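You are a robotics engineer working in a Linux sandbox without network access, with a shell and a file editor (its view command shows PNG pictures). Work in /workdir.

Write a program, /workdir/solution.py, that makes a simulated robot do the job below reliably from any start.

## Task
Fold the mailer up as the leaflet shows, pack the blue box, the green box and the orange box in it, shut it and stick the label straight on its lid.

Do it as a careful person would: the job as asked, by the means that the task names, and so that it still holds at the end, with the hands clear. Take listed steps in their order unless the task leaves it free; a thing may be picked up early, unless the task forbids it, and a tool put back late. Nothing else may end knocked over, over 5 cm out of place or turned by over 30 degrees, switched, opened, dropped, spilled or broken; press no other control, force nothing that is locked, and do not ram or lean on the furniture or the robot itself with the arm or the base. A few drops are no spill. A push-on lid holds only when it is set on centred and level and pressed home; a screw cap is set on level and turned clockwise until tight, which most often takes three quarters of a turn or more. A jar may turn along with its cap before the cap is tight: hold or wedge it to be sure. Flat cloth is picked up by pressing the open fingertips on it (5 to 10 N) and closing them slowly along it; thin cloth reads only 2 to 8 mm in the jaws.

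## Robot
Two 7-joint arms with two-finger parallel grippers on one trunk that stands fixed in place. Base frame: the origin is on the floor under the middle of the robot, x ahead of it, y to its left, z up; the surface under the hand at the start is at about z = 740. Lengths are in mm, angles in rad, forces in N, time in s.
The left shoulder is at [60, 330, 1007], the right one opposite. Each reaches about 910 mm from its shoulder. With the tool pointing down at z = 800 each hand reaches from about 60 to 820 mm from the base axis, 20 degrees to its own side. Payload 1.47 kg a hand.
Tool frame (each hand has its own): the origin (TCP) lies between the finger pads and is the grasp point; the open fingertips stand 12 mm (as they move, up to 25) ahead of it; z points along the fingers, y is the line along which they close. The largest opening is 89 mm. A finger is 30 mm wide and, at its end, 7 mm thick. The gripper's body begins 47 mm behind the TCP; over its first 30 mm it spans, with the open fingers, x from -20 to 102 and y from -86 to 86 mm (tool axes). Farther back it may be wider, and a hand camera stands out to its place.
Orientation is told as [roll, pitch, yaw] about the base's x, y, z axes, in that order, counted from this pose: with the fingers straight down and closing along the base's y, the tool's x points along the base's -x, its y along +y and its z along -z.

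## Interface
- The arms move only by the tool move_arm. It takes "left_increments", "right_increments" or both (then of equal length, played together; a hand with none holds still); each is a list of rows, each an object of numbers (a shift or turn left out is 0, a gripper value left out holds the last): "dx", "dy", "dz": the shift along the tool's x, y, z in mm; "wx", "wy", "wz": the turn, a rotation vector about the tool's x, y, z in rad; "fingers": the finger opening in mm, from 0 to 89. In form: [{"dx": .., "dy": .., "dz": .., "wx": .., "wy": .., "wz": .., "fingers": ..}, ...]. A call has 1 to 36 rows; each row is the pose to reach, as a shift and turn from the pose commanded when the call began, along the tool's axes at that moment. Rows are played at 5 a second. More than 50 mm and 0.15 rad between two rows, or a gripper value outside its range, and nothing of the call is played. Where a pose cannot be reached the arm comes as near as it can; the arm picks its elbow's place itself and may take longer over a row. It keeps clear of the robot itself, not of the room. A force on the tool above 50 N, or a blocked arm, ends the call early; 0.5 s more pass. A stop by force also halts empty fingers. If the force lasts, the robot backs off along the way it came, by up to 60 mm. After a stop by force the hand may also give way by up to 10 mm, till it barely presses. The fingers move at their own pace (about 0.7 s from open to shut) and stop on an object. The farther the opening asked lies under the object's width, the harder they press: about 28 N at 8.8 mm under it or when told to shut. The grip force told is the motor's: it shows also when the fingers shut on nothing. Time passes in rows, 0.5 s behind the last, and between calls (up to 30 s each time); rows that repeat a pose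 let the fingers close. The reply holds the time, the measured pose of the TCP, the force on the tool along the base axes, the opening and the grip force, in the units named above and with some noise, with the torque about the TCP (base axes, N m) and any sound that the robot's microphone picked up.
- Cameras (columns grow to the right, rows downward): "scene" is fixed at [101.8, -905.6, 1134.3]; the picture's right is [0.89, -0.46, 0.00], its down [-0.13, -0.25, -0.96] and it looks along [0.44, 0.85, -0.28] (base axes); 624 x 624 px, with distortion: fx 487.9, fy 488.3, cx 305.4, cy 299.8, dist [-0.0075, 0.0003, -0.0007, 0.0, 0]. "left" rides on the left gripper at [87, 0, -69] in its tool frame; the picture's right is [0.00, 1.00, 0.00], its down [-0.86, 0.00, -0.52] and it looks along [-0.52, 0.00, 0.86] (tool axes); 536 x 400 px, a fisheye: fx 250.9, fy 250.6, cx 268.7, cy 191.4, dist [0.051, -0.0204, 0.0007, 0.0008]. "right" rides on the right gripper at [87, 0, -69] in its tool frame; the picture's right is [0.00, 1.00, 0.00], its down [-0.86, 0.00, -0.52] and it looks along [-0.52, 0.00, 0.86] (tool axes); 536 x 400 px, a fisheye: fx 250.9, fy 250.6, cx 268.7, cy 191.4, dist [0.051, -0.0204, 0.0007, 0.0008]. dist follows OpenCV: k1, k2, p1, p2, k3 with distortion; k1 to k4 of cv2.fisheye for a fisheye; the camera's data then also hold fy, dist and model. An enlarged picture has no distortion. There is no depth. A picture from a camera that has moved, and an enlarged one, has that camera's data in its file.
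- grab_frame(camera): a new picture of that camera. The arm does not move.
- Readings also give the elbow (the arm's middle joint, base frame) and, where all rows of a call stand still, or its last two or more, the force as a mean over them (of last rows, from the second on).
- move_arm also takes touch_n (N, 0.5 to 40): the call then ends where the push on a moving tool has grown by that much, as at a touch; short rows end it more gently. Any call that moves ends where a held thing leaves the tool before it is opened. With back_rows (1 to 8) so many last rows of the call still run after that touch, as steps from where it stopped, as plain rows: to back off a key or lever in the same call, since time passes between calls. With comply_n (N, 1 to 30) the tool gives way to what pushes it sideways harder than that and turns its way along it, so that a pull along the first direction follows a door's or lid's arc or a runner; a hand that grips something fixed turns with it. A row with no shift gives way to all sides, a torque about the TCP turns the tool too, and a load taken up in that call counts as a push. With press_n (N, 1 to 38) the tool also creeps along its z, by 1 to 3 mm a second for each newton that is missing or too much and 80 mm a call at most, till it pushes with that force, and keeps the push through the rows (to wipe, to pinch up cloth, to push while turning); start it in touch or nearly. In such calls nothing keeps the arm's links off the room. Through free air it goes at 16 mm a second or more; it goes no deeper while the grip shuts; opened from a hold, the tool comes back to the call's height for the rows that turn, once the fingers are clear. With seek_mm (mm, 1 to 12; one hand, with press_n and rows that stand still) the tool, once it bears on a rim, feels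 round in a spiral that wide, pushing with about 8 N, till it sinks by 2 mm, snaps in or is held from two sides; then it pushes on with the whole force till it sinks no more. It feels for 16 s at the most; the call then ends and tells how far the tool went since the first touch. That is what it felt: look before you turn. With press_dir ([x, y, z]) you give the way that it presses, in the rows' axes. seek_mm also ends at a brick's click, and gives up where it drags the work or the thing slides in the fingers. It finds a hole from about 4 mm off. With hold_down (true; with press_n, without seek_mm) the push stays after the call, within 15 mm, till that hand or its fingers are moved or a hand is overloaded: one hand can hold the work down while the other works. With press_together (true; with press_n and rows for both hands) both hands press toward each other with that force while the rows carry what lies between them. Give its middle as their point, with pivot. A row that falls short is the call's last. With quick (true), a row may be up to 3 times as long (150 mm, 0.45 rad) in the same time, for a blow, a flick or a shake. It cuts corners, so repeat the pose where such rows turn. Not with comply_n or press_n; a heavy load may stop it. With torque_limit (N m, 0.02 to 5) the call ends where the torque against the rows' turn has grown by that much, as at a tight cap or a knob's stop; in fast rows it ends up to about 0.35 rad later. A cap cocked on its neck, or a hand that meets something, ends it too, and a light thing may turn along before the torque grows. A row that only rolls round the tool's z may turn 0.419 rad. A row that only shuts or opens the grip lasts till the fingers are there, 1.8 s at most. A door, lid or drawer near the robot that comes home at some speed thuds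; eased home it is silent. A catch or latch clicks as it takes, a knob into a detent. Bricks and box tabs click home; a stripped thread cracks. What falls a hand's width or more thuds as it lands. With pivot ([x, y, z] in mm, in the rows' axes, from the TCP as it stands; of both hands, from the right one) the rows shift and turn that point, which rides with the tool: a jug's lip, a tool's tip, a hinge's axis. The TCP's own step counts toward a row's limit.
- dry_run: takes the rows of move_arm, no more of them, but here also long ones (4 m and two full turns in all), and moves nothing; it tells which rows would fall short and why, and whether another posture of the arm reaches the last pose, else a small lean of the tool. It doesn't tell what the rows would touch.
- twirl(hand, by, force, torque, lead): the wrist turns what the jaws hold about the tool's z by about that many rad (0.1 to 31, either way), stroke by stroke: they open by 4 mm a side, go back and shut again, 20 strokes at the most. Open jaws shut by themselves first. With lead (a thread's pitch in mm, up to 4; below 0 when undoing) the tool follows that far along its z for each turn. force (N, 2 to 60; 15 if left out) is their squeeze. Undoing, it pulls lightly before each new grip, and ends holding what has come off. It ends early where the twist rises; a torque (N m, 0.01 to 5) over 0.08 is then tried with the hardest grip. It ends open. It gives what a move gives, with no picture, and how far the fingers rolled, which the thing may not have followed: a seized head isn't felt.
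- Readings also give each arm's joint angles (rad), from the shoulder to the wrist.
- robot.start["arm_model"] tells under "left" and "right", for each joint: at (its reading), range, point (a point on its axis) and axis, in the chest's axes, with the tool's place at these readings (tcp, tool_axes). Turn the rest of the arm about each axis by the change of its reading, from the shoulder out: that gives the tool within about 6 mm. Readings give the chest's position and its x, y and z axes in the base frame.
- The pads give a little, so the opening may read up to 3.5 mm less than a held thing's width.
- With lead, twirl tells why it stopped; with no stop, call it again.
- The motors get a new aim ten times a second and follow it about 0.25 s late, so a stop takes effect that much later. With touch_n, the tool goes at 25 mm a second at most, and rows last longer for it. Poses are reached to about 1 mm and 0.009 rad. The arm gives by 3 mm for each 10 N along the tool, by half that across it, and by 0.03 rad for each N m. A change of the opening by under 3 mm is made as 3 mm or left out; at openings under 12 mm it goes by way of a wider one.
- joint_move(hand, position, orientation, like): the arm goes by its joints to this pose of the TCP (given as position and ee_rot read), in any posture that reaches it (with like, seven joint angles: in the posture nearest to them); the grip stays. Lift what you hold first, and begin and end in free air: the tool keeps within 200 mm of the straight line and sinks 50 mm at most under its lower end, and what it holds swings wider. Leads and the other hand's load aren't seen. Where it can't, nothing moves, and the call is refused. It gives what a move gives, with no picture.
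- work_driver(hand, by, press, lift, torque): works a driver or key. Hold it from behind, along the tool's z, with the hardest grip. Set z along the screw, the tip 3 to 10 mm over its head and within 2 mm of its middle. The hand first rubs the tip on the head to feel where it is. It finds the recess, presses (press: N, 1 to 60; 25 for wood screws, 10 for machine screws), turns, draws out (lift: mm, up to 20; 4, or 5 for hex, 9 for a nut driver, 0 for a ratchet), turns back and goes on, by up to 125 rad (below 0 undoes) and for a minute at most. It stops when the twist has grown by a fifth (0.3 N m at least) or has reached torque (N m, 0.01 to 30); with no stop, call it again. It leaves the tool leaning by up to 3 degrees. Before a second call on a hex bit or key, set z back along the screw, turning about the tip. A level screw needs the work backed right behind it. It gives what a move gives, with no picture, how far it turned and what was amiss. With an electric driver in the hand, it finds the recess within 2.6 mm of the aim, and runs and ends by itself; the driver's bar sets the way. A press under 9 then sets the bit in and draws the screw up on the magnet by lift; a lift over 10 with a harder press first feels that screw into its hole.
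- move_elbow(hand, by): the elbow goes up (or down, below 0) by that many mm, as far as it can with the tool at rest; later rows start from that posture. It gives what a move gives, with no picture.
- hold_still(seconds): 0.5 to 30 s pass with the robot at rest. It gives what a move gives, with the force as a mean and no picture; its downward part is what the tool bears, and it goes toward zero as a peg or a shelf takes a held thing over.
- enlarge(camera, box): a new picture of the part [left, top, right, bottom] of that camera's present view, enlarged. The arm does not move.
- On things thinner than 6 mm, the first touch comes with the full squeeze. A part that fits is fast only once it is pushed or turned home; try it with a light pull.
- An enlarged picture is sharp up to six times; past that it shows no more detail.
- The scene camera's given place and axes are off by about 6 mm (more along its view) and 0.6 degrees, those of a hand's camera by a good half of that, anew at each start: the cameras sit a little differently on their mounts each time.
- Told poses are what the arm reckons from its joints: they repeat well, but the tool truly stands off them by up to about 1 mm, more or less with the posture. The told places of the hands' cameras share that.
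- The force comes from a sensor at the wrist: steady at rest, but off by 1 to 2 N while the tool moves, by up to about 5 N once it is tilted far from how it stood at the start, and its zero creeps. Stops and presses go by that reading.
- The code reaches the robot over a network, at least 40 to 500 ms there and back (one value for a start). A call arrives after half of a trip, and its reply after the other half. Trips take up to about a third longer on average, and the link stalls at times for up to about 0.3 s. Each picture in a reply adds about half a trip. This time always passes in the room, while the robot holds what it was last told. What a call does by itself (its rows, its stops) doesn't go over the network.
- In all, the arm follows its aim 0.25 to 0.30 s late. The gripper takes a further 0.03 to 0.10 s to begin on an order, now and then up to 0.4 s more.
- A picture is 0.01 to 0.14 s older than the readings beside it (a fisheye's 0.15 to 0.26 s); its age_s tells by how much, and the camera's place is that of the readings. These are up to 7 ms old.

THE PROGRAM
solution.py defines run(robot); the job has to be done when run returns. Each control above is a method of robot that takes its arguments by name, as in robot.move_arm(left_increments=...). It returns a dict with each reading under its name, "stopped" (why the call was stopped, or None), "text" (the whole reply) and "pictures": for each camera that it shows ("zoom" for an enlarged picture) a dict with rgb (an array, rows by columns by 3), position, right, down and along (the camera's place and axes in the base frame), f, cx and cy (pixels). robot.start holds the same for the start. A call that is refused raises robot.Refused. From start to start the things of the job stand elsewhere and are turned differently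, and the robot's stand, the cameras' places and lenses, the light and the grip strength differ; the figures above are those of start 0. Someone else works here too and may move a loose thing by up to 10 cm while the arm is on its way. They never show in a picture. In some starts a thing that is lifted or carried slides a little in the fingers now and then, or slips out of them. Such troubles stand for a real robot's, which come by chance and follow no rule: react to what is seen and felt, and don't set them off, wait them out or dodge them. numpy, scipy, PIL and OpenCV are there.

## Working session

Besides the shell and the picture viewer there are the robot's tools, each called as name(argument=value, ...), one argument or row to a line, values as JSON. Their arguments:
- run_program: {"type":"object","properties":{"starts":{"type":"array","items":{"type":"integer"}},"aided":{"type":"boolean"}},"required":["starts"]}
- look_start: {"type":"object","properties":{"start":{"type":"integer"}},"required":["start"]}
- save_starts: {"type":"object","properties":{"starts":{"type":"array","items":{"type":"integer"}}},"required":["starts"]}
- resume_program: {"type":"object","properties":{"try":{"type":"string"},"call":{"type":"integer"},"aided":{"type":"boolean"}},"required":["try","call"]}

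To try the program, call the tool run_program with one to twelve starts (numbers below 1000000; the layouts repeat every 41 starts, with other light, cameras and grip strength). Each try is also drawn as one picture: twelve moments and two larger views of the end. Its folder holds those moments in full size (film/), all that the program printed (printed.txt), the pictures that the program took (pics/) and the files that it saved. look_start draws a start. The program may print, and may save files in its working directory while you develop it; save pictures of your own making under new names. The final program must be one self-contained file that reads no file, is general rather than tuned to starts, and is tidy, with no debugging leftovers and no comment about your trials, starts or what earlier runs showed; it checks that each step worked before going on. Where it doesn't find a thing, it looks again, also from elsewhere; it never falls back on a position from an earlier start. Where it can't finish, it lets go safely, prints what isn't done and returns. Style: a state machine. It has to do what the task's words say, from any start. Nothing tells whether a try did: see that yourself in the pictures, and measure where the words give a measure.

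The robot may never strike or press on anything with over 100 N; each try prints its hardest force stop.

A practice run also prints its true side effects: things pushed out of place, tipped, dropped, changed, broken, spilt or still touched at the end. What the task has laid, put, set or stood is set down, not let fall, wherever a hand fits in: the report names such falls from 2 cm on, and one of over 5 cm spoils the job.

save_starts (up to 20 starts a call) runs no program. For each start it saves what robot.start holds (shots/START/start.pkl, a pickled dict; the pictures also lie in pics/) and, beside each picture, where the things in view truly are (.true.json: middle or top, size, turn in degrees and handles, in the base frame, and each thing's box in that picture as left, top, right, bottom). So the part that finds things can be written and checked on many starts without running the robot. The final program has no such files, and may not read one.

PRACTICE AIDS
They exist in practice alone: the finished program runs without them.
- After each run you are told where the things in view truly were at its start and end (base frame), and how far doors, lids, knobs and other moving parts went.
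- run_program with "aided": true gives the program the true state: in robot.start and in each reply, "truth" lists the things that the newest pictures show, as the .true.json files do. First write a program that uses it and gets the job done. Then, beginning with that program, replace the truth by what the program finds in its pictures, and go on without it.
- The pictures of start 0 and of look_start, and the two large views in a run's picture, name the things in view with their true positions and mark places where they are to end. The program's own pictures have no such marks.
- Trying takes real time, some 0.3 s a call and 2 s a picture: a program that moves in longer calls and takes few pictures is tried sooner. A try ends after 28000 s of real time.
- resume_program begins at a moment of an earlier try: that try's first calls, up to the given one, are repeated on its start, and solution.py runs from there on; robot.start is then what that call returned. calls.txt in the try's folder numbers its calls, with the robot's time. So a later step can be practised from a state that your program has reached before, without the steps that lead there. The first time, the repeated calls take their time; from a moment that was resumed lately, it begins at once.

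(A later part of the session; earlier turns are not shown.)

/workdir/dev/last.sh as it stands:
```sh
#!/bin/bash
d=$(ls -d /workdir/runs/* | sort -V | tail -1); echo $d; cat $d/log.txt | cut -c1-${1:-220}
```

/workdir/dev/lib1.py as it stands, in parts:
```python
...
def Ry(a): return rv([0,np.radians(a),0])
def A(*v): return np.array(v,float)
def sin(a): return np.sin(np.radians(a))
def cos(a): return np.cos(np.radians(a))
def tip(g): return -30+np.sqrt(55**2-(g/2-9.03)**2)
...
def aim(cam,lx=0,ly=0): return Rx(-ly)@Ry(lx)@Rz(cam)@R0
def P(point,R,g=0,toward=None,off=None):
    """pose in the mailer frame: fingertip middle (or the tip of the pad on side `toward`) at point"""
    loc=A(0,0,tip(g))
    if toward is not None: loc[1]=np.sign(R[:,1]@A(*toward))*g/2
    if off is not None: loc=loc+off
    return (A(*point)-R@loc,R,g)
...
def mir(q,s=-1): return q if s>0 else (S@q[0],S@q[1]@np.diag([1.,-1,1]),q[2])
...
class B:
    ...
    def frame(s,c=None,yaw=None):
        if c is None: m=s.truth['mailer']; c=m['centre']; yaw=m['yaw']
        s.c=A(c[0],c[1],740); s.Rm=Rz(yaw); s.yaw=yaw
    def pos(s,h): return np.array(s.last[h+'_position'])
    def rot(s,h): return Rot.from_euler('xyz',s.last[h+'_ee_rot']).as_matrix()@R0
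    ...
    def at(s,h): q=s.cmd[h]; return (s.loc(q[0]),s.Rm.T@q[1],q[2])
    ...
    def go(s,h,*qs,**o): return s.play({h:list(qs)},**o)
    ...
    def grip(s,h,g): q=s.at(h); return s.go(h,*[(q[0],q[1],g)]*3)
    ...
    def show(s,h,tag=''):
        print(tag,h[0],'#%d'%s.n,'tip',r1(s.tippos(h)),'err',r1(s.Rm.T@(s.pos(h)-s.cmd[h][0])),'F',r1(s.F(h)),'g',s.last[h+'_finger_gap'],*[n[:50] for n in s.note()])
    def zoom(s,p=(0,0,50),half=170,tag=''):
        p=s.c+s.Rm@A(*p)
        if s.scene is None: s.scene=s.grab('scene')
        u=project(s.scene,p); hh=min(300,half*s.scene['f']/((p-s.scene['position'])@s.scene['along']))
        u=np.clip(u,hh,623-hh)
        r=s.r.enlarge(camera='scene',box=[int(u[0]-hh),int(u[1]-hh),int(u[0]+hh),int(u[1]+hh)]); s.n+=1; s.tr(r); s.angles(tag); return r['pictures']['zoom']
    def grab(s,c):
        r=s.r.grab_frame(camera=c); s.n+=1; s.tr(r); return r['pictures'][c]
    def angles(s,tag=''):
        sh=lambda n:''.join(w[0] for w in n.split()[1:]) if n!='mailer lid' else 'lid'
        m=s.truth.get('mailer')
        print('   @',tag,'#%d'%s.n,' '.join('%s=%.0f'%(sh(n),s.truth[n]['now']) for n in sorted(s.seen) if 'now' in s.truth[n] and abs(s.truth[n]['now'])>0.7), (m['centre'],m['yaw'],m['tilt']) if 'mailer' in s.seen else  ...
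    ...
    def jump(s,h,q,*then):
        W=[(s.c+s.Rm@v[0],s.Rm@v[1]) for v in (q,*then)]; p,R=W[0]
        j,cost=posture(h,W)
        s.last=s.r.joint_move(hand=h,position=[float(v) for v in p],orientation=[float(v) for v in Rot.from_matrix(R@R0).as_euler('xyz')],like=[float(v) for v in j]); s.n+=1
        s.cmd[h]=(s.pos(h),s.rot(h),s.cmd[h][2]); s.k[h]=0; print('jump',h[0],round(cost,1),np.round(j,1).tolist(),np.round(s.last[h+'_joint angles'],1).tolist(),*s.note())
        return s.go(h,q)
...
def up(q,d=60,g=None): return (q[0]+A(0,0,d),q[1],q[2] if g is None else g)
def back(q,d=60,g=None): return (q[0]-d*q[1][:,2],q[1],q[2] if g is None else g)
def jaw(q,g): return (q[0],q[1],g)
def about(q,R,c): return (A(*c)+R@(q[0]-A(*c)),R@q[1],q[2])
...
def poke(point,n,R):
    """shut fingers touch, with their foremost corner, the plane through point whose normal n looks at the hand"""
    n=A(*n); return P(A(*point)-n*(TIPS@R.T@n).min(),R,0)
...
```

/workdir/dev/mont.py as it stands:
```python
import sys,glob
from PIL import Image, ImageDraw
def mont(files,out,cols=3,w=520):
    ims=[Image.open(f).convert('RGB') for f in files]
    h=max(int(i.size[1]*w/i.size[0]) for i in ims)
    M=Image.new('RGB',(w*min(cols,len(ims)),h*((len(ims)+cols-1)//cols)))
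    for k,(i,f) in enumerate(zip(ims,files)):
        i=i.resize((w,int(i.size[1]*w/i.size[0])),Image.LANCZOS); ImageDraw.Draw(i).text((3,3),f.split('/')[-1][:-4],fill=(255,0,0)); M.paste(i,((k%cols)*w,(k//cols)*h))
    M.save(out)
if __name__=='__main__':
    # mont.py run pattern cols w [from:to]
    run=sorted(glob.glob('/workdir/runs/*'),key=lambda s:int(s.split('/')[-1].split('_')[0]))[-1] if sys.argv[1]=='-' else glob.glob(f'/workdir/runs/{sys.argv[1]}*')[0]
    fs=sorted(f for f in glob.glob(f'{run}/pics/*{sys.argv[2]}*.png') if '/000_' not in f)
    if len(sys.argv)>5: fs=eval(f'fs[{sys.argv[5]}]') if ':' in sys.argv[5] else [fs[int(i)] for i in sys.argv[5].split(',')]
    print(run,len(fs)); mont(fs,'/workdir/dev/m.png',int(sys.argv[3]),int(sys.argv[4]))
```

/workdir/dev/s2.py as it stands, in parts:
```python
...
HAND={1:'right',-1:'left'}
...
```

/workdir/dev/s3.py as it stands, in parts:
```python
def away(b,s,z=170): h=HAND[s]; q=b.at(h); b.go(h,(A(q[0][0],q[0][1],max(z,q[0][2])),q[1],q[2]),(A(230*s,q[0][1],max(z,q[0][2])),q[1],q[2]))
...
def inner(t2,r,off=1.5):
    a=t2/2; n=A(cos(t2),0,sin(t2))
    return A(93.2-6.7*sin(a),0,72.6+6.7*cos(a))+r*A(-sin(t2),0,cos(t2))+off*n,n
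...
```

resume_program(
  try="039_start4",
  call=162,
  aided=true,
)

```text
start 4: the program ran to its end; ended at 313 s after 22 calls; force stops 0; side effects: sp mailer left back ear is still touched; sp mailer right inner is still touched; picture: runs/041_start4/film.png
truly, at the start (base frame, mm): mailer middle [456.0, 66.0, 741.0], turned -86.0 degrees; blue box middle [428.0, 402.0, 748.0], turned -52.0 degrees; mailer inside top [460.0, 66.0, 743.0], turned -86.0 degrees; green box middle [547.0, 429.0, 748.0], turned 31.0 degrees; orange box middle [612.0, 286.0, 748.0], turned -41.0 degrees; label middle [445.0, -289.0, 800.0], turned -123.0 degrees; mailer right outer wall middle [464.0, -63.0, 741.0], turned to -0.0 degrees (shut 90.0, open 0.0); mailer right wall top middle [467.0, -102.0, 741.0], turned to -0.0 degrees (shut 90.0, open 0.0); mailer right front ear middle [378.0, -53.0, 741.0], turned to -0.0 degrees (shut 90.0, open 0.0); mailer right back ear middle [549.0, -41.0, 741.0], turned to 0.0 degrees (shut 90.0, open 0.0); mailer right inner wall middle [470.0, -140.0, 741.0], turned to -0.0 degrees (shut 90.0, open 0.0); mailer front wall middle [369.0, 60.0, 741.0], turned to 0.0 degrees (shut 90.0, open 0.0); mailer back wall middle [542.0, 72.0, 741.0], turned to -0.0 degrees (shut 90.0, open 0.0); mailer right lid wing middle [634.0, -30.0, 741.0], turned to 0.0 degrees (shut 90.0, open 0.0); mailer lid middle [628.0, 77.0, 741.0], turned to -0.0 degrees (shut 90.0, open 0.0); mailer left front ear middle [363.0, 172.0, 741.0], turned to -0.0 degrees (shut 90.0, open 0.0)
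truly, at the end (base frame, mm): mailer middle [400.0, 94.0, 741.0], turned -88.0 degrees; blue box middle [428.0, 402.0, 748.0], turned -52.0 degrees; mailer inside top [404.0, 94.0, 743.0], turned -88.0 degrees; green box middle [547.0, 429.0, 748.0], turned 31.0 degrees; orange box middle [612.0, 286.0, 748.0], turned -41.0 degrees; label middle [445.0, -289.0, 800.0], turned -123.0 degrees; mailer left back ear middle [425.0, 184.0, 775.0], turned to 91.3 degrees (shut 90.0, open 0.0); mailer right inner wall middle [401.0, 42.0, 820.0], turned to 10.9 degrees (shut 90.0, open 0.0); mailer left front ear middle [363.0, 182.0, 778.0], turned to 91.3 degrees (shut 90.0, open 0.0); mailer right wall top middle [402.0, 5.0, 814.0], turned to 70.4 degrees (shut 90.0, open 0.0); mailer left outer wall middle [396.0, 223.0, 742.0], turned to 0.5 degrees (shut 90.0, open 0.0); mailer lid middle [449.0, 96.0, 862.0], turned to 0.6 degrees (shut 90.0, open 0.0); mailer right lid wing middle [452.0, -13.0, 862.0], turned to 0.4 degrees (shut 90.0, open 0.0); mailer left lid wing middle [445.0, 204.0, 862.0], turned to 0.3 degrees (shut 90.0, open 0.0); mailer right outer wall middle [402.0, 1.0, 777.0], turned to 90.3 degrees (shut 90.0, open 0.0); mailer left wall top middle [395.0, 262.0, 742.0], turned to 0.0 degrees (shut 90.0, open 0.0)
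truly, parts that move: mailer right outer wall turns from 90 (shut) to 0 (open) degrees: -0 at the start, -0 to 90.3 on the way, 90.3 at the end; mailer right wall top turns from 90 (shut) to 0 (open) degrees: -0 at the start, -0 to 70.4 on the way, 70.4 at the end; mailer right front ear turns from 90 (shut) to 0 (open) degrees: -0 at the start, -0 to -0 on the way, -0 at the end; mailer right back ear turns from 90 (shut) to 0 (open) degrees: 0 at the start, 0 to 0 on the way, 0 at the end; mailer right inner wall turns from 90 (shut) to 0 (open) degrees: -0 at the start, -0 to 13 on the way, 10.9 at the end; mailer front wall turns from 90 (shut) to 0 (open) degrees: 0 at the start, 0 to 82 on the way, 81.9 at the end; mailer back wall turns from 90 (shut) to 0 (open) degrees: -0 at the start, -0 to 90.9 on the way, 90.9 at the end; mailer right lid wing turns from 90 (shut) to 0 (open) degrees: 0 at the start, 0 to 0.6 on the way, 0.4 at the end
```

```bash
cd /workdir; dev/last.sh; python dev/mont.py - zoom 4 400
```

```text
/workdir/runs/041_start4
56 r #163 tip [172.5, 11.6, 109.5] err [-0.6, -0.3, 0.3] F [1.4, 0.0, -0.1] g 0.0
 l #163 tip [-90.2, 27.8, 24.2] err [0.1, 0.3, 0.0] F [0.6, -2.5, 6.2] g 2.7
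   @  #165 bw=91 fw=82 lbe=91 lfe=91 riw=7 rwt=7 ([399.0, 94.0, 742.0], -88.0, 0)
68 r #166 tip [148.2, 11.5, 123.4] err [-0.7, -0.4, -0.1] F [1.5, -0.6, 0.5] g 0.0
 l #166 tip [-90.1, 27.9, 24.1] err [0.1, 0.4, -0.1] F [1.1, -2.8, 6.4] g 3.0
   @  #167 bw=91 fw=82 lbe=91 lfe=91 riw=6 rwt=6 ([400.0, 94.0, 742.0], -88.0, 0)
80 r #168 tip [121.7, 11.7, 132.6] err [-0.6, -0.3, 0.1] F [1.3, -0.4, 0.6] g 0.0
 l #168 tip [-90.1, 27.9, 24.1] err [0.2, 0.4, -0.1] F [1.5, -2.3, 6.4] g 3.0
   @  #169 bw=91 fw=82 lbe=91 lfe=91 riw=5 rwt=6 ([400.0, 94.0, 742.0], -88.0, 0)
t0 r #170 tip [101.1, 11.8, 127.1] err [-0.1, -0.2, -0.3] F [1.8, 0.2, 0.6] g 0.0
 l #170 tip [-90.1, 28.0, 24.1] err [0.2, 0.5, -0.1] F [0.9, -2.3, 6.0] g 3.0
   @  #171 bw=91 lbe=91 lfe=91 riw=5 row=84 rwt=6 ([400.0, 94.0, 742.0], -88.0, 0)
t20 r #173 tip [83.0, 11.6, 126.4] err [0.4, -0.4, -0.4] F [2.0, 0.3, 0.9] g 0.0
 l #173 tip [-90.0, 28.0, 24.1] err [0.3, 0.5, -0.1] F [1.7, -1.7, 5.8] g 3.0
   @  #174 bw=91 lbe=91 lfe=91 riw=8 rwt=9 ([400.0, 94.0, 742.0], -88.0, 0)
t40 r #176 tip [66.3, 11.9, 120.6] err [0.1, -0.1, -0.2] F [2.2, 0.1, 1.1] g 0.0
 l #176 tip [-90.1, 27.8, 24.1] err [0.2, 0.3, -0.1] F [1.2, -1.7, 5.6] g 3.0
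   @  #177 bw=91 lbe=91 lfe=91 riw=13 rwt=24 ([400.0, 94.0, 742.0], -88.0, 0)
t60 r #179 tip [51.6, 11.2, 109.4] err [-0.8, -0.9, -0.0] F [0.9, -0.1, 2.0] g 0.0
 l #179 tip [-89.9, 27.8, 24.1] err [0.4, 0.3, -0.1] F [1.6, -1.6, 5.8] g 2.7
   @  #180 bw=91 lbe=91 lfe=91 riw=13 rwt=44 ([400.0, 94.0, 741.0], -88.0, 0)
t85 r #182 tip [41.0, 11.2, 89.4] err [-0.4, -0.8, 0.6] F [0.6, 0.2, 1.9] g 0.0
 l #182 tip [-89.9, 27.8, 24.1] err [0.4, 0.3, -0.1] F [1.9, -2.3, 6.0] g 2.7
   @  #183 lbe=91 lfe=91 riw=11 row=90 rwt=70 ([400.0, 94.0, 741.0], -88.0, 0)
/workdir/runs/041_start4 8
```

View /workdir/dev/m.png

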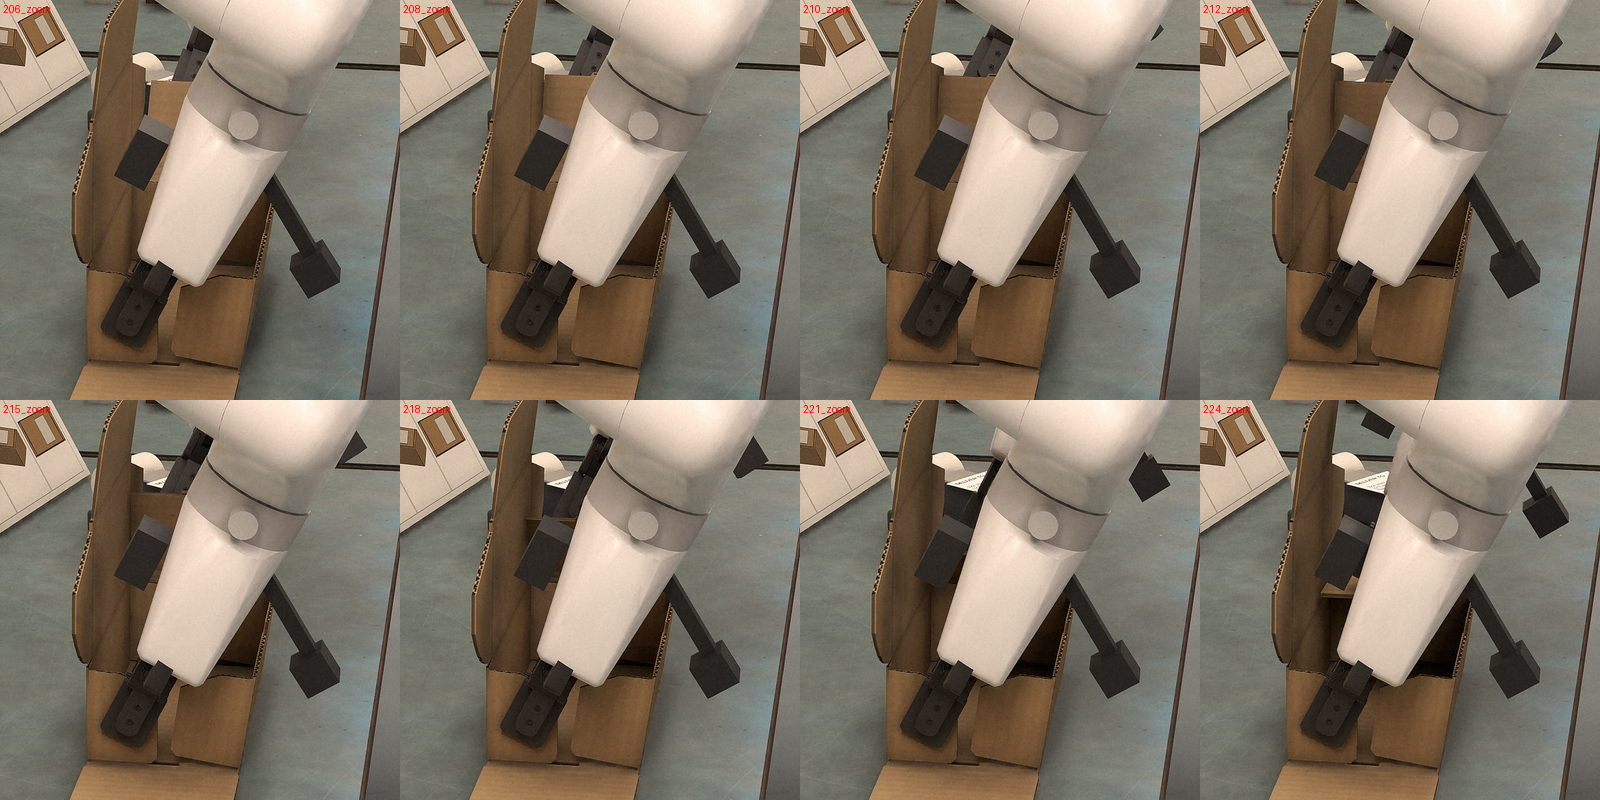

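```bash
cd /workdir; cat > dev/e16.py <<'EOF'
def run(robot):
    b=B(robot,183); b.frame((400,94),-88)
    for h in ('left','right'): b.cmd[h]=jaw(b.cmd[h],0)
    s=1; w,o='right','left'; Y=12; L=-26
    def two(x,z,xo=97): return mir(P((x,Y+4,z),aim(90,0,L),xo-x,(-1,0,0)),s)
    def look(tag): b.show(w,tag); b.show(o); b.zoom((70*s,0,70),150); b.grab(w)
    p=mir(b.at(w),s); p=p[0]+p[1][:,2]*tip(0)
    b.go(w,*[two(p[0],p[2],p[0]+g) for g in (10,20,30,40,50,60,60)],*[two(p[0],z,p[0]+60) for z in (78,72,66)],*[two(x,z) for x,z in ((42,58),(45,50),(50,42))]); look('in')
    b.go(w,*[two(x,z) for x,z in ((55,36),(60,32),(65,30),(70,28))]); look('x70')
    b.go(w,*[two(x,28,96) for x in (75,80,84,85,85)]); look('x85')
    b.go(w,two(85,11,96),step=2,touch_n=14); look('palm')
    q=mir(jaw(P((90,Y+4,24),aim(90,0,L),0),0),s); b.go(w,jaw(q,12),q,q,q,up(q,-2)); look('pinch')
    b.grip(w,30); look('open')
    b.go(w,back(b.at(w),90)); look('away')
EOF
cat dev/lib1.py dev/s2.py dev/s3.py dev/s4.py dev/e16.py > solution.py
```

```text
(no output)
```

resume_program(
  try="041_start4",
  call=183,
  aided=true,
)

```text
start 4: the program ran to its end; ended at 328 s after 22 calls; force stops 0; side effects: sp mailer left back ear is still touched; picture: runs/042_start4/film.png
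truly, at the start (base frame, mm): mailer middle [456.0, 66.0, 741.0], turned -86.0 degrees; blue box middle [428.0, 402.0, 748.0], turned -52.0 degrees; mailer inside top [460.0, 66.0, 743.0], turned -86.0 degrees; green box middle [547.0, 429.0, 748.0], turned 31.0 degrees; orange box middle [612.0, 286.0, 748.0], turned -41.0 degrees; label middle [445.0, -289.0, 800.0], turned -123.0 degrees; mailer right outer wall middle [464.0, -63.0, 741.0], turned to -0.0 degrees (shut 90.0, open 0.0); mailer right wall top middle [467.0, -102.0, 741.0], turned to -0.0 degrees (shut 90.0, open 0.0); mailer right front ear middle [378.0, -53.0, 741.0], turned to -0.0 degrees (shut 90.0, open 0.0); mailer right back ear middle [549.0, -41.0, 741.0], turned to 0.0 degrees (shut 90.0, open 0.0); mailer right inner wall middle [470.0, -140.0, 741.0], turned to -0.0 degrees (shut 90.0, open 0.0); mailer front wall middle [369.0, 60.0, 741.0], turned to 0.0 degrees (shut 90.0, open 0.0); mailer back wall middle [542.0, 72.0, 741.0], turned to -0.0 degrees (shut 90.0, open 0.0); mailer right lid wing middle [634.0, -30.0, 741.0], turned to 0.0 degrees (shut 90.0, open 0.0); mailer lid middle [628.0, 77.0, 741.0], turned to -0.0 degrees (shut 90.0, open 0.0); mailer left front ear middle [363.0, 172.0, 741.0], turned to -0.0 degrees (shut 90.0, open 0.0)
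truly, at the end (base frame, mm): mailer middle [401.0, 93.0, 741.0], turned -87.0 degrees; blue box middle [428.0, 402.0, 748.0], turned -52.0 degrees; mailer inside top [405.0, 93.0, 743.0], turned -87.0 degrees; green box middle [547.0, 429.0, 748.0], turned 31.0 degrees; orange box middle [612.0, 286.0, 748.0], turned -41.0 degrees; label middle [445.0, -289.0, 800.0], turned -123.0 degrees; mailer left back ear middle [425.0, 184.0, 775.0], turned to 90.3 degrees (shut 90.0, open 0.0); mailer left front ear middle [363.0, 181.0, 778.0], turned to 91.3 degrees (shut 90.0, open 0.0); mailer left outer wall middle [395.0, 222.0, 742.0], turned to 0.5 degrees (shut 90.0, open 0.0); mailer right wall top middle [405.0, 3.0, 814.0], turned to 72.1 degrees (shut 90.0, open 0.0); mailer left lid wing middle [445.0, 203.0, 862.0], turned to 0.3 degrees (shut 90.0, open 0.0); mailer right front ear middle [372.0, 2.0, 778.0], turned to 89.5 degrees (shut 90.0, open 0.0); mailer right lid wing middle [455.0, -13.0, 862.0], turned to 0.3 degrees (shut 90.0, open 0.0); mailer left wall top middle [393.0, 261.0, 742.0], turned to 0.0 degrees (shut 90.0, open 0.0); mailer right inner wall middle [405.0, 7.0, 780.0], turned to 107.0 degrees (shut 90.0, open 0.0); mailer right outer wall middle [405.0, 0.0, 777.0], turned to 89.9 degrees (shut 90.0, open 0.0)
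truly, parts that move: mailer right outer wall turns from 90 (shut) to 0 (open) degrees: -0 at the start, -0 to 90.3 on the way, 89.9 at the end; mailer right wall top turns from 90 (shut) to 0 (open) degrees: -0 at the start, -0 to 88.4 on the way, 72.1 at the end; mailer right front ear turns from 90 (shut) to 0 (open) degrees: -0 at the start, -0 to 91.2 on the way, 89.5 at the end; mailer right back ear turns from 90 (shut) to 0 (open) degrees: 0 at the start, 0 to 89.5 on the way, 89.5 at the end; mailer right inner wall turns from 90 (shut) to 0 (open) degrees: -0 at the start, -0 to 110.5 on the way, 107 at the end; mailer front wall turns from 90 (shut) to 0 (open) degrees: 0 at the start, 0 to 82 on the way, 81.9 at the end; mailer back wall turns from 90 (shut) to 0 (open) degrees: -0 at the start, -0 to 90.9 on the way, 90.9 at the end; mailer right lid wing turns from 90 (shut) to 0 (open) degrees: 0 at the start, 0 to 0.6 on the way, 0.3 at the end
```

```bash
cd /workdir; dev/last.sh; python dev/mont.py - right 4 400
```

```text
/workdir/runs/042_start4
in r #184 tip [73.8, 16.0, 41.5] err [0.3, -0.1, -0.5] F [-0.8, 0.9, 2.0] g 47.1
 l #184 tip [-89.4, 28.6, 24.1] err [0.0, 0.1, 0.0] F [1.4, -2.1, 5.9] g 2.7
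   @  #186 lbe=91 lfe=91 rbe=89 rfe=91 riw=49 row=89 rwt=87 ([400.0, 94.0, 741.0], -88.0, 0)
x70 r #188 tip [83.5, 15.5, 27.5] err [-0.1, -0.4, -0.5] F [-1.1, 0.1, 1.3] g 27.4
 l #188 tip [-89.4, 28.8, 24.2] err [0.0, 0.2, 0.0] F [1.4, -2.1, 6.5] g 2.7
   @  #189 lbe=91 lfe=91 rbe=89 rfe=89 riw=75 row=89 rwt=88 ([400.0, 94.0, 741.0], -88.0, 0)
x85 r #191 tip [89.0, 16.1, 28.7] err [-1.6, 0.0, 0.7] F [-3.7, 0.8, 1.5] g 12.5
 l #191 tip [-89.1, 28.7, 24.2] err [0.3, 0.2, 0.0] F [2.4, -1.5, 5.6] g 2.7
   @  #192 lbe=91 lfe=91 rbe=90 rfe=89 riw=107 row=90 rwt=70 ([400.0, 94.0, 741.0], -88.0, 0)
palm r #194 tip [89.3, 16.2, 23.9] err [0.0, 0.0, 0.0] F [-1.9, 0.4, 1.9] g 12.5 stopped in row 7 (right hand): the force on the to
 l #194 tip [-88.7, 28.5, 24.2] err [0.7, 0.1, 0.1] F [3.1, -0.5, 1.4] g 2.7 stopped in row 7 (right hand): the force on the to
   @  #195 lbe=91 lfe=91 rbe=90 rfe=90 riw=108 row=90 rwt=70 ([400.0, 93.0, 742.0], -88.0, 0)
pinch r #197 tip [91.3, 16.5, 23.9] err [1.2, 0.3, 2.4] F [0.9, -0.5, 9.2] g 9.1
 l #197 tip [-88.3, 28.3, 24.2] err [1.1, -0.1, 0.1] F [4.5, -0.6, 1.1] g 2.7
   @  #198 lbe=90 lfe=91 rbe=90 rfe=90 riw=110 row=90 rwt=70 ([400.0, 93.0, 741.0], -88.0, 0)
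open r #200 tip [91.3, 16.3, 23.9] err [1.2, 0.2, 2.3] F [-0.1, 0.8, 1.0] g 29.6
 l #200 tip [-88.9, 28.4, 24.2] err [0.5, -0.1, 0.1] F [3.3, -1.4, 1.3] g 2.7
   @  #201 lbe=90 lfe=91 rbe=90 rfe=90 riw=107 row=90 rwt=72 ([400.0, 93.0, 742.0], -88.0, 0)
away r #203 tip [91.8, -23.7, 102.0] err [0.0, 0.0, 0.0] F [0.0, 0.5, 0.5] g 29.6
 l #203 tip [-89.1, 28.5, 24.3] err [0.3, -0.0, 0.2] F [2.4, -0.1, 1.0] g 3.0
   @  #204 lbe=90 lfe=91 rfe=90 riw=107 row=90 rwt=72 ([401.0, 93.0, 742.0], -87.0, 0)
/workdir/runs/042_start4 7
```

View /workdir/dev/m.png

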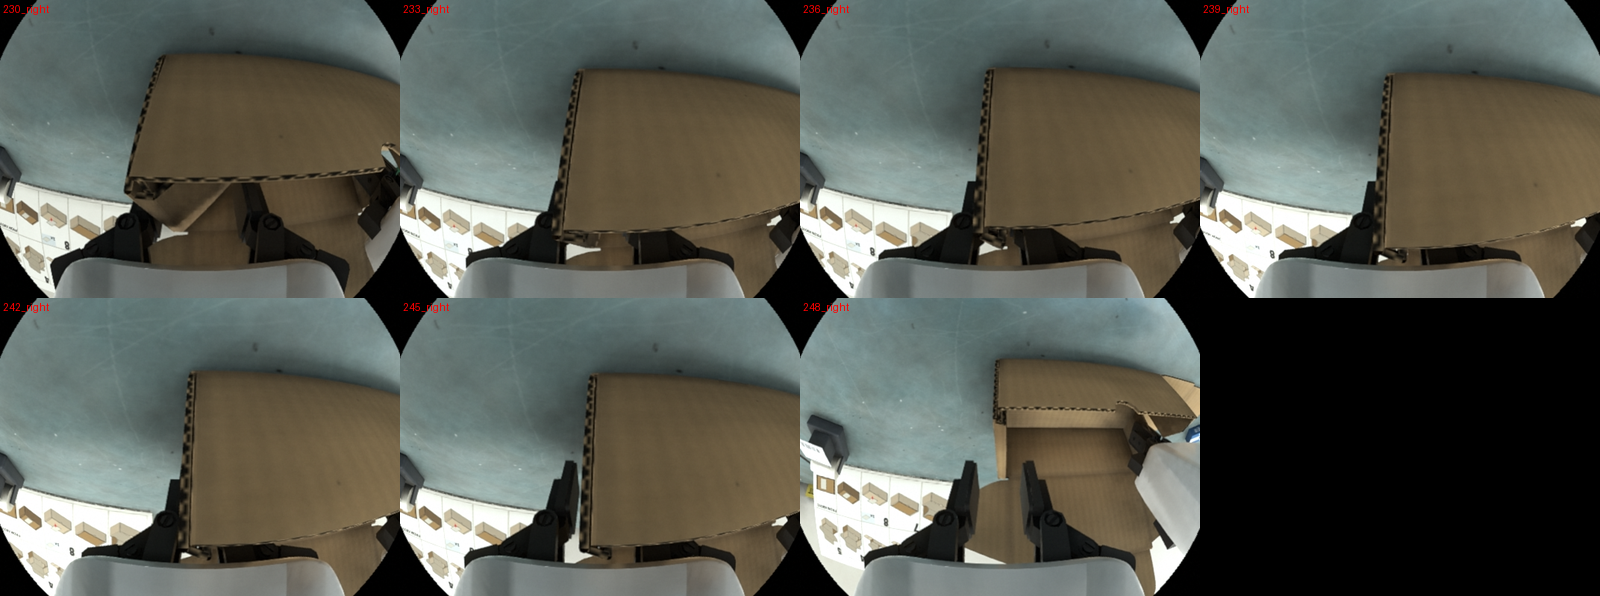

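```bash
cd /workdir; cat > dev/e16.py <<'EOF'
def run(robot):
    b=B(robot,192); b.frame((400,94),-88)
    b.cmd['left']=jaw(b.cmd['left'],0)
    s=1; w,o='right','left'; Y=12; L=-26
    def look(tag): b.show(w,tag); b.show(o); b.grab(w); b.angles()
    q=mir(jaw(P((90,Y+4,22),aim(90,0,L),12),16),s); b.go(w,q,q); look('pre')
    b.go(w,*[b.at(w)]*5,press_n=14,press_dir=(0,0,-1)); look('palm')
    q=b.at(w)
    b.go(w,q,q,*[jaw(q,0)]*5,press_n=14,press_dir=(0,0,-1)); look('pinch')
    b.grip(w,14); look('open')
    b.go(w,*[b.at(w)]*5,press_n=20,press_dir=(0,0,-1)); look('palm')
    b.go(w,back(b.at(w),90)); look('away')
EOF
cat dev/lib1.py dev/s2.py dev/s3.py dev/s4.py dev/e16.py > solution.py
```

```text
(no output)
```

resume_program(
  try="042_start4",
  call=192,
  aided=true,
)

```text
start 4: the program ran to its end; ended at 330 s after 12 calls; force stops 0; side effects: sp mailer left back ear is still touched; picture: runs/043_start4/film.png
truly, at the start (base frame, mm): mailer middle [456.0, 66.0, 741.0], turned -86.0 degrees; blue box middle [428.0, 402.0, 748.0], turned -52.0 degrees; mailer inside top [460.0, 66.0, 743.0], turned -86.0 degrees; green box middle [547.0, 429.0, 748.0], turned 31.0 degrees; orange box middle [612.0, 286.0, 748.0], turned -41.0 degrees; label middle [445.0, -289.0, 800.0], turned -123.0 degrees; mailer right outer wall middle [464.0, -63.0, 741.0], turned to -0.0 degrees (shut 90.0, open 0.0); mailer right wall top middle [467.0, -102.0, 741.0], turned to -0.0 degrees (shut 90.0, open 0.0); mailer right front ear middle [378.0, -53.0, 741.0], turned to -0.0 degrees (shut 90.0, open 0.0); mailer right back ear middle [549.0, -41.0, 741.0], turned to 0.0 degrees (shut 90.0, open 0.0); mailer right inner wall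 middle [470.0, -140.0, 741.0], turned to -0.0 degrees (shut 90.0, open 0.0); mailer front wall middle [369.0, 60.0, 741.0], turned to 0.0 degrees (shut 90.0, open 0.0); mailer back wall middle [542.0, 72.0, 741.0], turned to -0.0 degrees (shut 90.0, open 0.0); mailer right lid wing middle [634.0, -30.0, 741.0], turned to 0.0 degrees (shut 90.0, open 0.0); mailer lid middle [628.0, 77.0, 741.0], turned to -0.0 degrees (shut 90.0, open 0.0); mailer left front ear middle [363.0, 172.0, 741.0], turned to -0.0 degrees (shut 90.0, open 0.0)
truly, at the end (base frame, mm): mailer middle [399.0, 93.0, 742.0], turned -88.0 degrees; blue box middle [428.0, 402.0, 748.0], turned -52.0 degrees; mailer inside top [403.0, 93.0, 743.0], turned -88.0 degrees; green box middle [547.0, 429.0, 748.0], turned 31.0 degrees; orange box middle [612.0, 286.0, 748.0], turned -41.0 degrees; label middle [445.0, -289.0, 800.0], turned -123.0 degrees; mailer left back ear middle [425.0, 183.0, 775.0], turned to 91.3 degrees (shut 90.0, open 0.0); mailer left front ear middle [367.0, 182.0, 776.0], turned to 91.3 degrees (shut 90.0, open 0.0); mailer right wall top middle [402.0, 3.0, 813.0], turned to 84.1 degrees (shut 90.0, open 0.0); mailer left outer wall middle [396.0, 222.0, 742.0], turned to 0.4 degrees (shut 90.0, open 0.0); mailer right front ear middle [372.0, 3.0, 776.0], turned to 89.5 degrees (shut 90.0, open 0.0); mailer right lid wing middle [451.0, -13.0, 862.0], turned to 0.3 degrees (shut 90.0, open 0.0); mailer left lid wing middle [445.0, 203.0, 862.0], turned to 0.3 degrees (shut 90.0, open 0.0); mailer right inner wall middle [402.0, 7.0, 779.0], turned to 95.3 degrees (shut 90.0, open 0.0); mailer right outer wall middle [402.0, 0.0, 777.0], turned to 89.6 degrees (shut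 90.0, open 0.0); mailer left wall top middle [395.0, 261.0, 742.0], turned to 0.0 degrees (shut 90.0, open 0.0)
truly, parts that move: mailer right outer wall turns from 90 (shut) to 0 (open) degrees: -0 at the start, -0 to 90.4 on the way, 89.6 at the end; mailer right wall top turns from 90 (shut) to 0 (open) degrees: -0 at the start, -0 to 88.4 on the way, 84.1 at the end; mailer right front ear turns from 90 (shut) to 0 (open) degrees: -0 at the start, -0 to 91.2 on the way, 89.5 at the end; mailer right back ear turns from 90 (shut) to 0 (open) degrees: 0 at the start, 0 to 90.2 on the way, 90.2 at the end; mailer right inner wall turns from 90 (shut) to 0 (open) degrees: -0 at the start, -0 to 110.1 on the way, 95.3 at the end; mailer front wall turns from 90 (shut) to 0 (open) degrees: 0 at the start, 0 to 0 on the way, 0 at the end; mailer back wall turns from 90 (shut) to 0 (open) degrees: -0 at the start, -0 to -0 on the way, -0 at the end; mailer right lid wing turns from 90 (shut) to 0 (open) degrees: 0 at the start, 0 to 0.4 on the way, 0.3 at the end
```

```bash
cd /workdir; dev/last.sh
```

```text
/workdir/runs/043_start4
pre r #193 tip [90.7, 15.5, 23.4] err [0.8, -0.4, 1.5] F [-1.8, 0.7, 7.0] g 16.0
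 l #193 tip [-89.1, 28.7, 24.2] err [0.0, 0.0, 0.0] F [2.7, -1.3, 5.5] g 2.7
   @  #194 lbe=91 lfe=91 rbe=90 rfe=90 riw=107 row=90 rwt=70 ([400.0, 94.0, 741.0], -88.0, 0)
palm r #195 tip [90.1, 14.9, 22.6] err [0.0, 0.0, 0.0] F [-0.1, -1.2, 13.5] g 16.0
 l #195 tip [-89.1, 28.8, 24.2] err [0.0, 0.1, 0.0] F [2.5, -1.2, 5.2] g 2.7
   @  #196 lbe=91 lfe=91 rbe=90 rfe=90 riw=106 row=90 rwt=71 ([400.0, 94.0, 741.0], -88.0, 0)
pinch r #197 tip [90.4, 15.0, 22.9] err [0.0, 0.0, 0.0] F [1.8, -1.8, 14.5] g 9.1
 l #197 tip [-89.1, 28.7, 24.2] err [0.0, 0.0, 0.0] F [2.6, -1.3, 5.5] g 2.7
   @  #198 lbe=91 lfe=91 rbe=90 rfe=90 riw=110 row=90 rwt=70 ([400.0, 93.0, 741.0], -88.0, 0)
open r #199 tip [90.5, 14.8, 22.9] err [0.1, -0.2, 0.2] F [-0.3, 0.7, 1.3] g 14.4
 l #199 tip [-89.0, 28.7, 24.1] err [0.1, -0.1, -0.1] F [1.1, -1.7, 6.2] g 3.0
   @  #200 lbe=91 lfe=91 rbe=90 rfe=90 riw=105 row=90 rwt=74 ([400.0, 93.0, 741.0], -88.0, 0)
NOTE #201 right [0.0, 1.7, -2.3] [0.7, 0.5, 0.3] [0.035, 0.387, 0.775, 2.334, -1.333, 0.545, -1.265] ['heard: click']
palm r #201 tip [88.3, 15.0, 20.4] err [0.0, 0.0, 0.0] F [3.8, -3.3, 19.7] g 14.4 heard: click
 l #201 tip [-89.0, 28.7, 24.0] err [0.1, -0.1, -0.2] F [1.4, -0.4, 4.8] g 3.0 heard: click
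   @  #202 lbe=91 lfe=91 rbe=90 rfe=91 riw=94 row=90 rwt=85 ([400.0, 94.0, 741.0], -88.0, 0)
OFF #203 right [-1.1, -0.8, -9.0] [-0.5, -0.8, -0.3] [-0.075, -0.005, 0.97, 2.487, -0.787, 0.476, -1.607]
away r #203 tip [90.6, -23.8, 93.1] err [0.0, 0.0, 0.0] F [-0.1, 0.6, 0.6] g 14.4
 l #203 tip [-88.7, 28.6, 24.0] err [0.4, -0.2, -0.2] F [1.7, -1.2, 4.8] g 2.7
   @  #204 lbe=91 lfe=91 rfe=90 riw=95 row=90 rwt=84 ([399.0, 93.0, 742.0], -88.0, 0)
```

```bash
cd /workdir
cat > dev/s5.py <<'EOF'
def wallgrip(s,g=0,z=24,Y=16): return mir(jaw(P((90,Y,z),aim(90,0,-26),0),g),s)
def roll3(b,s,Y=12,L=-26):
    w,o=HAND[s],HAND[-s]; q=b.at(o)
    roll=lambda a:mir(about(mir(q,s),Ry(-a),(-93.2,0,0)),s)
    def strip(t,r=134): n=A(sin(t),0,-cos(t)); return mir(P(A(93.2+r*cos(t),Y,1.5+r*sin(t))+np.interp(t,(10,55),(16,6))*n,aim(90,35,L*t/80),0),s)
    def top(t2): p,n=inner(t2,48); return mir(poke(p+A(0,Y,0),n,aim(90,np.interp(t2,(0,90),(35,0)),L)),s)
    def two(x,z,xo=97): return mir(P((x,Y+4,z),aim(90,0,L),xo-x,(-1,0,0)),s)
    t0=mir(P((255,Y,28),aim(90,35),0),s); b.jump(w,up(t0,150),t0,strip(50),strip(80),top(85),two(84,14)); b.go(w,t0)
    b.go(o,*[roll(a) for a in (3,6,9,11,11)])
    b.go(w,mir(P((229,Y,26),aim(90,35),0),s),step=8)
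    b.go(o,*[roll(a) for a in (8,5,2,0)],up(q,-2)); b.show(o,'down')
    b.go(w,*[strip(t) for t in range(20,81,4)],*[top(t) for t in range(0,86,10)],top(85)); b.show(w,'t85'); b.zoom((70*s,0,60),150)
    p=mir(b.at(w),s); p=p[0]+p[1][:,2]*tip(0)
    b.go(w,*[two(p[0],p[2],p[0]+g) for g in (10,20,30,40,50,60,60)],*[two(p[0],z,p[0]+60) for z in (78,72,66)],*[two(x,z) for x,z in ((42,58),(45,50),(50,42))],*[two(x,z) for x,z in ((55,36),(60,32),(65,30),(70,28))],*[two(x,28,96) for x in (75,80,84,85,85)],*[wallgrip(s,0,27)]*4); b.show(w,'pinch'); b.zoom((70*s,0,60),150)
    b.grip(w,14); b.go(w,*[b.at(w)]*7,press_n=20,press_dir=(0,0,-1)); b.show(w,'palm'); b.zoom((70*s,0,60),150)
    sync(b,w,up(b.at(w),16))
def sync(b,h,q): b.go(h,q); b.cmd[h]=(b.pos(h),b.rot(h),q[2]); b.k[h]=0
EOF
cat > dev/e16.py <<'EOF'
def run(robot):
    b=B(robot,202); b.frame((400,94),-88)
    b.cmd['left']=jaw(b.cmd['left'],0)
    sync(b,'right',up(b.at('right'),16)); b.go('right',wallgrip(1,14,26)); b.grip('right',0)
    b.grip('left',24); b.go('left',back(b.at('left'),80)); away(b,-1); b.zoom((0,0,60),170); b.frame()
    roll3(b,-1)
    b.grip('left',30); b.grip('right',30); b.go('left',back(b.at('left'),80)); b.go('right',back(b.at('right'),80)); away(b,1); away(b,-1); b.zoom((0,0,90),170)
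EOF
cat dev/lib1.py dev/s2.py dev/s3.py dev/s4.py dev/s5.py dev/e16.py > solution.py
```

```text
(no output)
```

resume_program(
  try="043_start4",
  call=202,
  aided=true,
)

```text
start 4: the program crashed; ended at 367 s after 21 calls; force stops 1, the hardest at 70 N; side effects: sp mailer right side is still touched; sp mailer right inner is still touched; sp mailer left side is still touched; sp mailer left roll is still touched; picture: runs/044_start4/film.png
truly, at the start (base frame, mm): mailer middle [456.0, 66.0, 741.0], turned -86.0 degrees; blue box middle [428.0, 402.0, 748.0], turned -52.0 degrees; mailer inside top [460.0, 66.0, 743.0], turned -86.0 degrees; green box middle [547.0, 429.0, 748.0], turned 31.0 degrees; orange box middle [612.0, 286.0, 748.0], turned -41.0 degrees; label middle [445.0, -289.0, 800.0], turned -123.0 degrees; mailer right outer wall middle [464.0, -63.0, 741.0], turned to -0.0 degrees (shut 90.0, open 0.0); mailer right wall top middle [467.0, -102.0, 741.0], turned to -0.0 degrees (shut 90.0, open 0.0); mailer right front ear middle [378.0, -53.0, 741.0], turned to -0.0 degrees (shut 90.0, open 0.0); mailer right back ear middle [549.0, -41.0, 741.0], turned to 0.0 degrees (shut 90.0, open 0.0); mailer right inner wall middle [470.0, -140.0, 741.0], turned to -0.0 degrees (shut 90.0, open 0.0); mailer front wall middle [369.0, 60.0, 741.0], turned to 0.0 degrees (shut 90.0, open 0.0); mailer back wall middle [542.0, 72.0, 741.0], turned to -0.0 degrees (shut 90.0, open 0.0); mailer right lid wing middle [634.0, -30.0, 741.0], turned to 0.0 degrees (shut 90.0, open 0.0); mailer lid middle [628.0, 77.0, 741.0], turned to -0.0 degrees (shut 90.0, open 0.0); mailer left front ear middle [363.0, 172.0, 741.0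], turned to -0.0 degrees (shut 90.0, open 0.0)
truly, at the end (base frame, mm): mailer middle [400.0, 97.0, 742.0], turned -88.0 degrees; blue box middle [428.0, 402.0, 748.0], turned -52.0 degrees; green box middle [547.0, 429.0, 748.0], turned 31.0 degrees; orange box middle [612.0, 286.0, 748.0], turned -41.0 degrees; label middle [445.0, -289.0, 800.0], turned -123.0 degrees; mailer left inner wall middle [397.0, 183.0, 777.0], turned to 85.1 degrees (shut 90.0, open 0.0); mailer left outer wall middle [397.0, 190.0, 777.0], turned to 89.8 degrees (shut 90.0, open 0.0); mailer right inner wall middle [403.0, 10.0, 779.0], turned to 95.1 degrees (shut 90.0, open 0.0); mailer right outer wall middle [404.0, 3.0, 777.0], turned to 89.7 degrees (shut 90.0, open 0.0); mailer right wall top middle [403.0, 7.0, 813.0], turned to 85.3 degrees (shut 90.0, open 0.0); mailer right back ear middle [432.0, 8.0, 776.0], turned to 89.5 degrees (shut 90.0, open 0.0); mailer left wall top middle [397.0, 187.0, 812.0], turned to 94.3 degrees (shut 90.0, open 0.0); mailer left front ear middle [368.0, 186.0, 776.0], turned to 89.7 degrees (shut 90.0, open 0.0); mailer right front ear middle [374.0, 6.0, 776.0], turned to 89.5 degrees (shut 90.0, open 0.0); mailer right lid wing middle [456.0, -9.0, 862.0], turned to 0.3 degrees (shut 90.0, open 0.0); mailer left lid wing middle [449.0, 207.0, 862.0], turned to 0.3 degrees (shut 90.0, open 0.0)
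truly, parts that move: mailer right outer wall turns from 90 (shut) to 0 (open) degrees: -0 at the start, -0 to 90.4 on the way, 89.7 at the end; mailer right wall top turns from 90 (shut) to 0 (open) degrees: -0 at the start, -0 to 85.5 on the way, 85.3 at the end; mailer right front ear turns from 90 (shut) to 0 (open) degrees: -0 at the start, -0 to 90.7 on the way, 89.5 at the end; mailer right back ear turns from 90 (shut) to 0 (open) degrees: 0 at the start, 0 to 90.2 on the way, 89.5 at the end; mailer right inner wall turns from 90 (shut) to 0 (open) degrees: -0 at the start, -0 to 110.1 on the way, 95.1 at the end; mailer front wall turns from 90 (shut) to 0 (open) degrees: 0 at the start, 0 to 88.5 on the way, 88.5 at the end; mailer back wall turns from 90 (shut) to 0 (open) degrees: -0 at the start, -0 to 90.1 on the way, 89.7 at the end; mailer right lid wing turns from 90 (shut) to 0 (open) degrees: 0 at the start, 0 to 0.4 on the way, 0.3 at the end
Traceback (most recent call last):
  File "solution.py", line 306, in run
    roll3(b,-1)
    ~~~~~^^^^^^
  File "solution.py", line 298, in roll3
    b.grip(w,14); b.go(w,*[b.at(w)]*7,press_n=20,press_dir=(0,0,-1)); b.show(w,'palm'); b.zoom((70*s,0,60),150)
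                  ~~~~^^^^^^^^^^^^^^^^^^^^^^^^^^^^^^^^^^^^^^^^^^^^^^
  File "solution.py", line 127, in go
    def go(s,h,*qs,**o): return s.play({h:list(qs)},**o)
                                ~~~~~~^^^^^^^^^^^^^^^^^^
  File "solution.py", line 123, in play
    if s.last['stopped'] and 'as was asked' not in str(s.last['stopped']) and 'touch_n' not in o: s.zoom(); raise RuntimeError(s.last['stopped'])
                                                                                                            ^^^^^^^^^^^^^^^^^^^^^^^^^^^^^^^^^^^^^
RuntimeError: stopped in row 4 (left hand): the force on the tool passed its limit at 70 N (the readings are from after the stop); the commanded pose is now the measured one
```

```bash
cd /workdir; dev/last.sh; python dev/mont.py - zoom 3 450
```

```text
/workdir/runs/044_start4
   @  #210 bw=90 fw=88 rbe=90 rfe=90 riw=95 row=90 rwt=86 ([400.0, 95.0, 742.0], -88.0, 0)
jump l 2.9 [-2.1, 1.2, 1.9, 2.4, -0.5, 1.2, -2.9] [-2.0, 1.2, 1.9, 2.4, -0.5, 1.2, -2.8]
down r #216 tip [90.3, 17.5, 26.3] err [0.1, 0.2, 1.9] F [3.0, -0.5, 5.6] g 9.5
t85 l #217 tip [-43.1, 11.6, 88.0] err [-1.7, -0.4, -0.8] F [2.4, -1.0, 0.4] g 0.0
   @  #218 liw=12 low=90 lwt=72 rbe=90 rfe=90 riw=95 row=90 rwt=85 ([401.0, 96.0, 741.0], -88.0, 0)
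pinch l #219 tip [-92.2, 15.9, 28.3] err [-2.3, -0.4, 1.8] F [-0.8, -5.0, 14.0] g 9.1
   @  #220 lbe=90 lfe=90 liw=109 low=90 lwt=71 rbe=90 rfe=89 riw=95 row=90 rwt=85 ([401.0, 97.0, 741.0], -88.0, 0)
NOTE #222 left [-1.6, 0.1, -7.2] [-1.7, 1.9, -0.5] [-1.677, -0.099, 1.929, 2.697, -1.602, 0.002, -1.234] ['heard: click', 'stopped in row 4 (left hand): the force on the tool passed its limit at 70 N (the readings are fr
   @  #223 lbe=90 lfe=90 liw=85 low=90 lwt=94 rbe=90 rfe=90 riw=95 row=90 rwt=85 ([400.0, 97.0, 742.0], -88.0, 0)
/workdir/runs/044_start4 4
```

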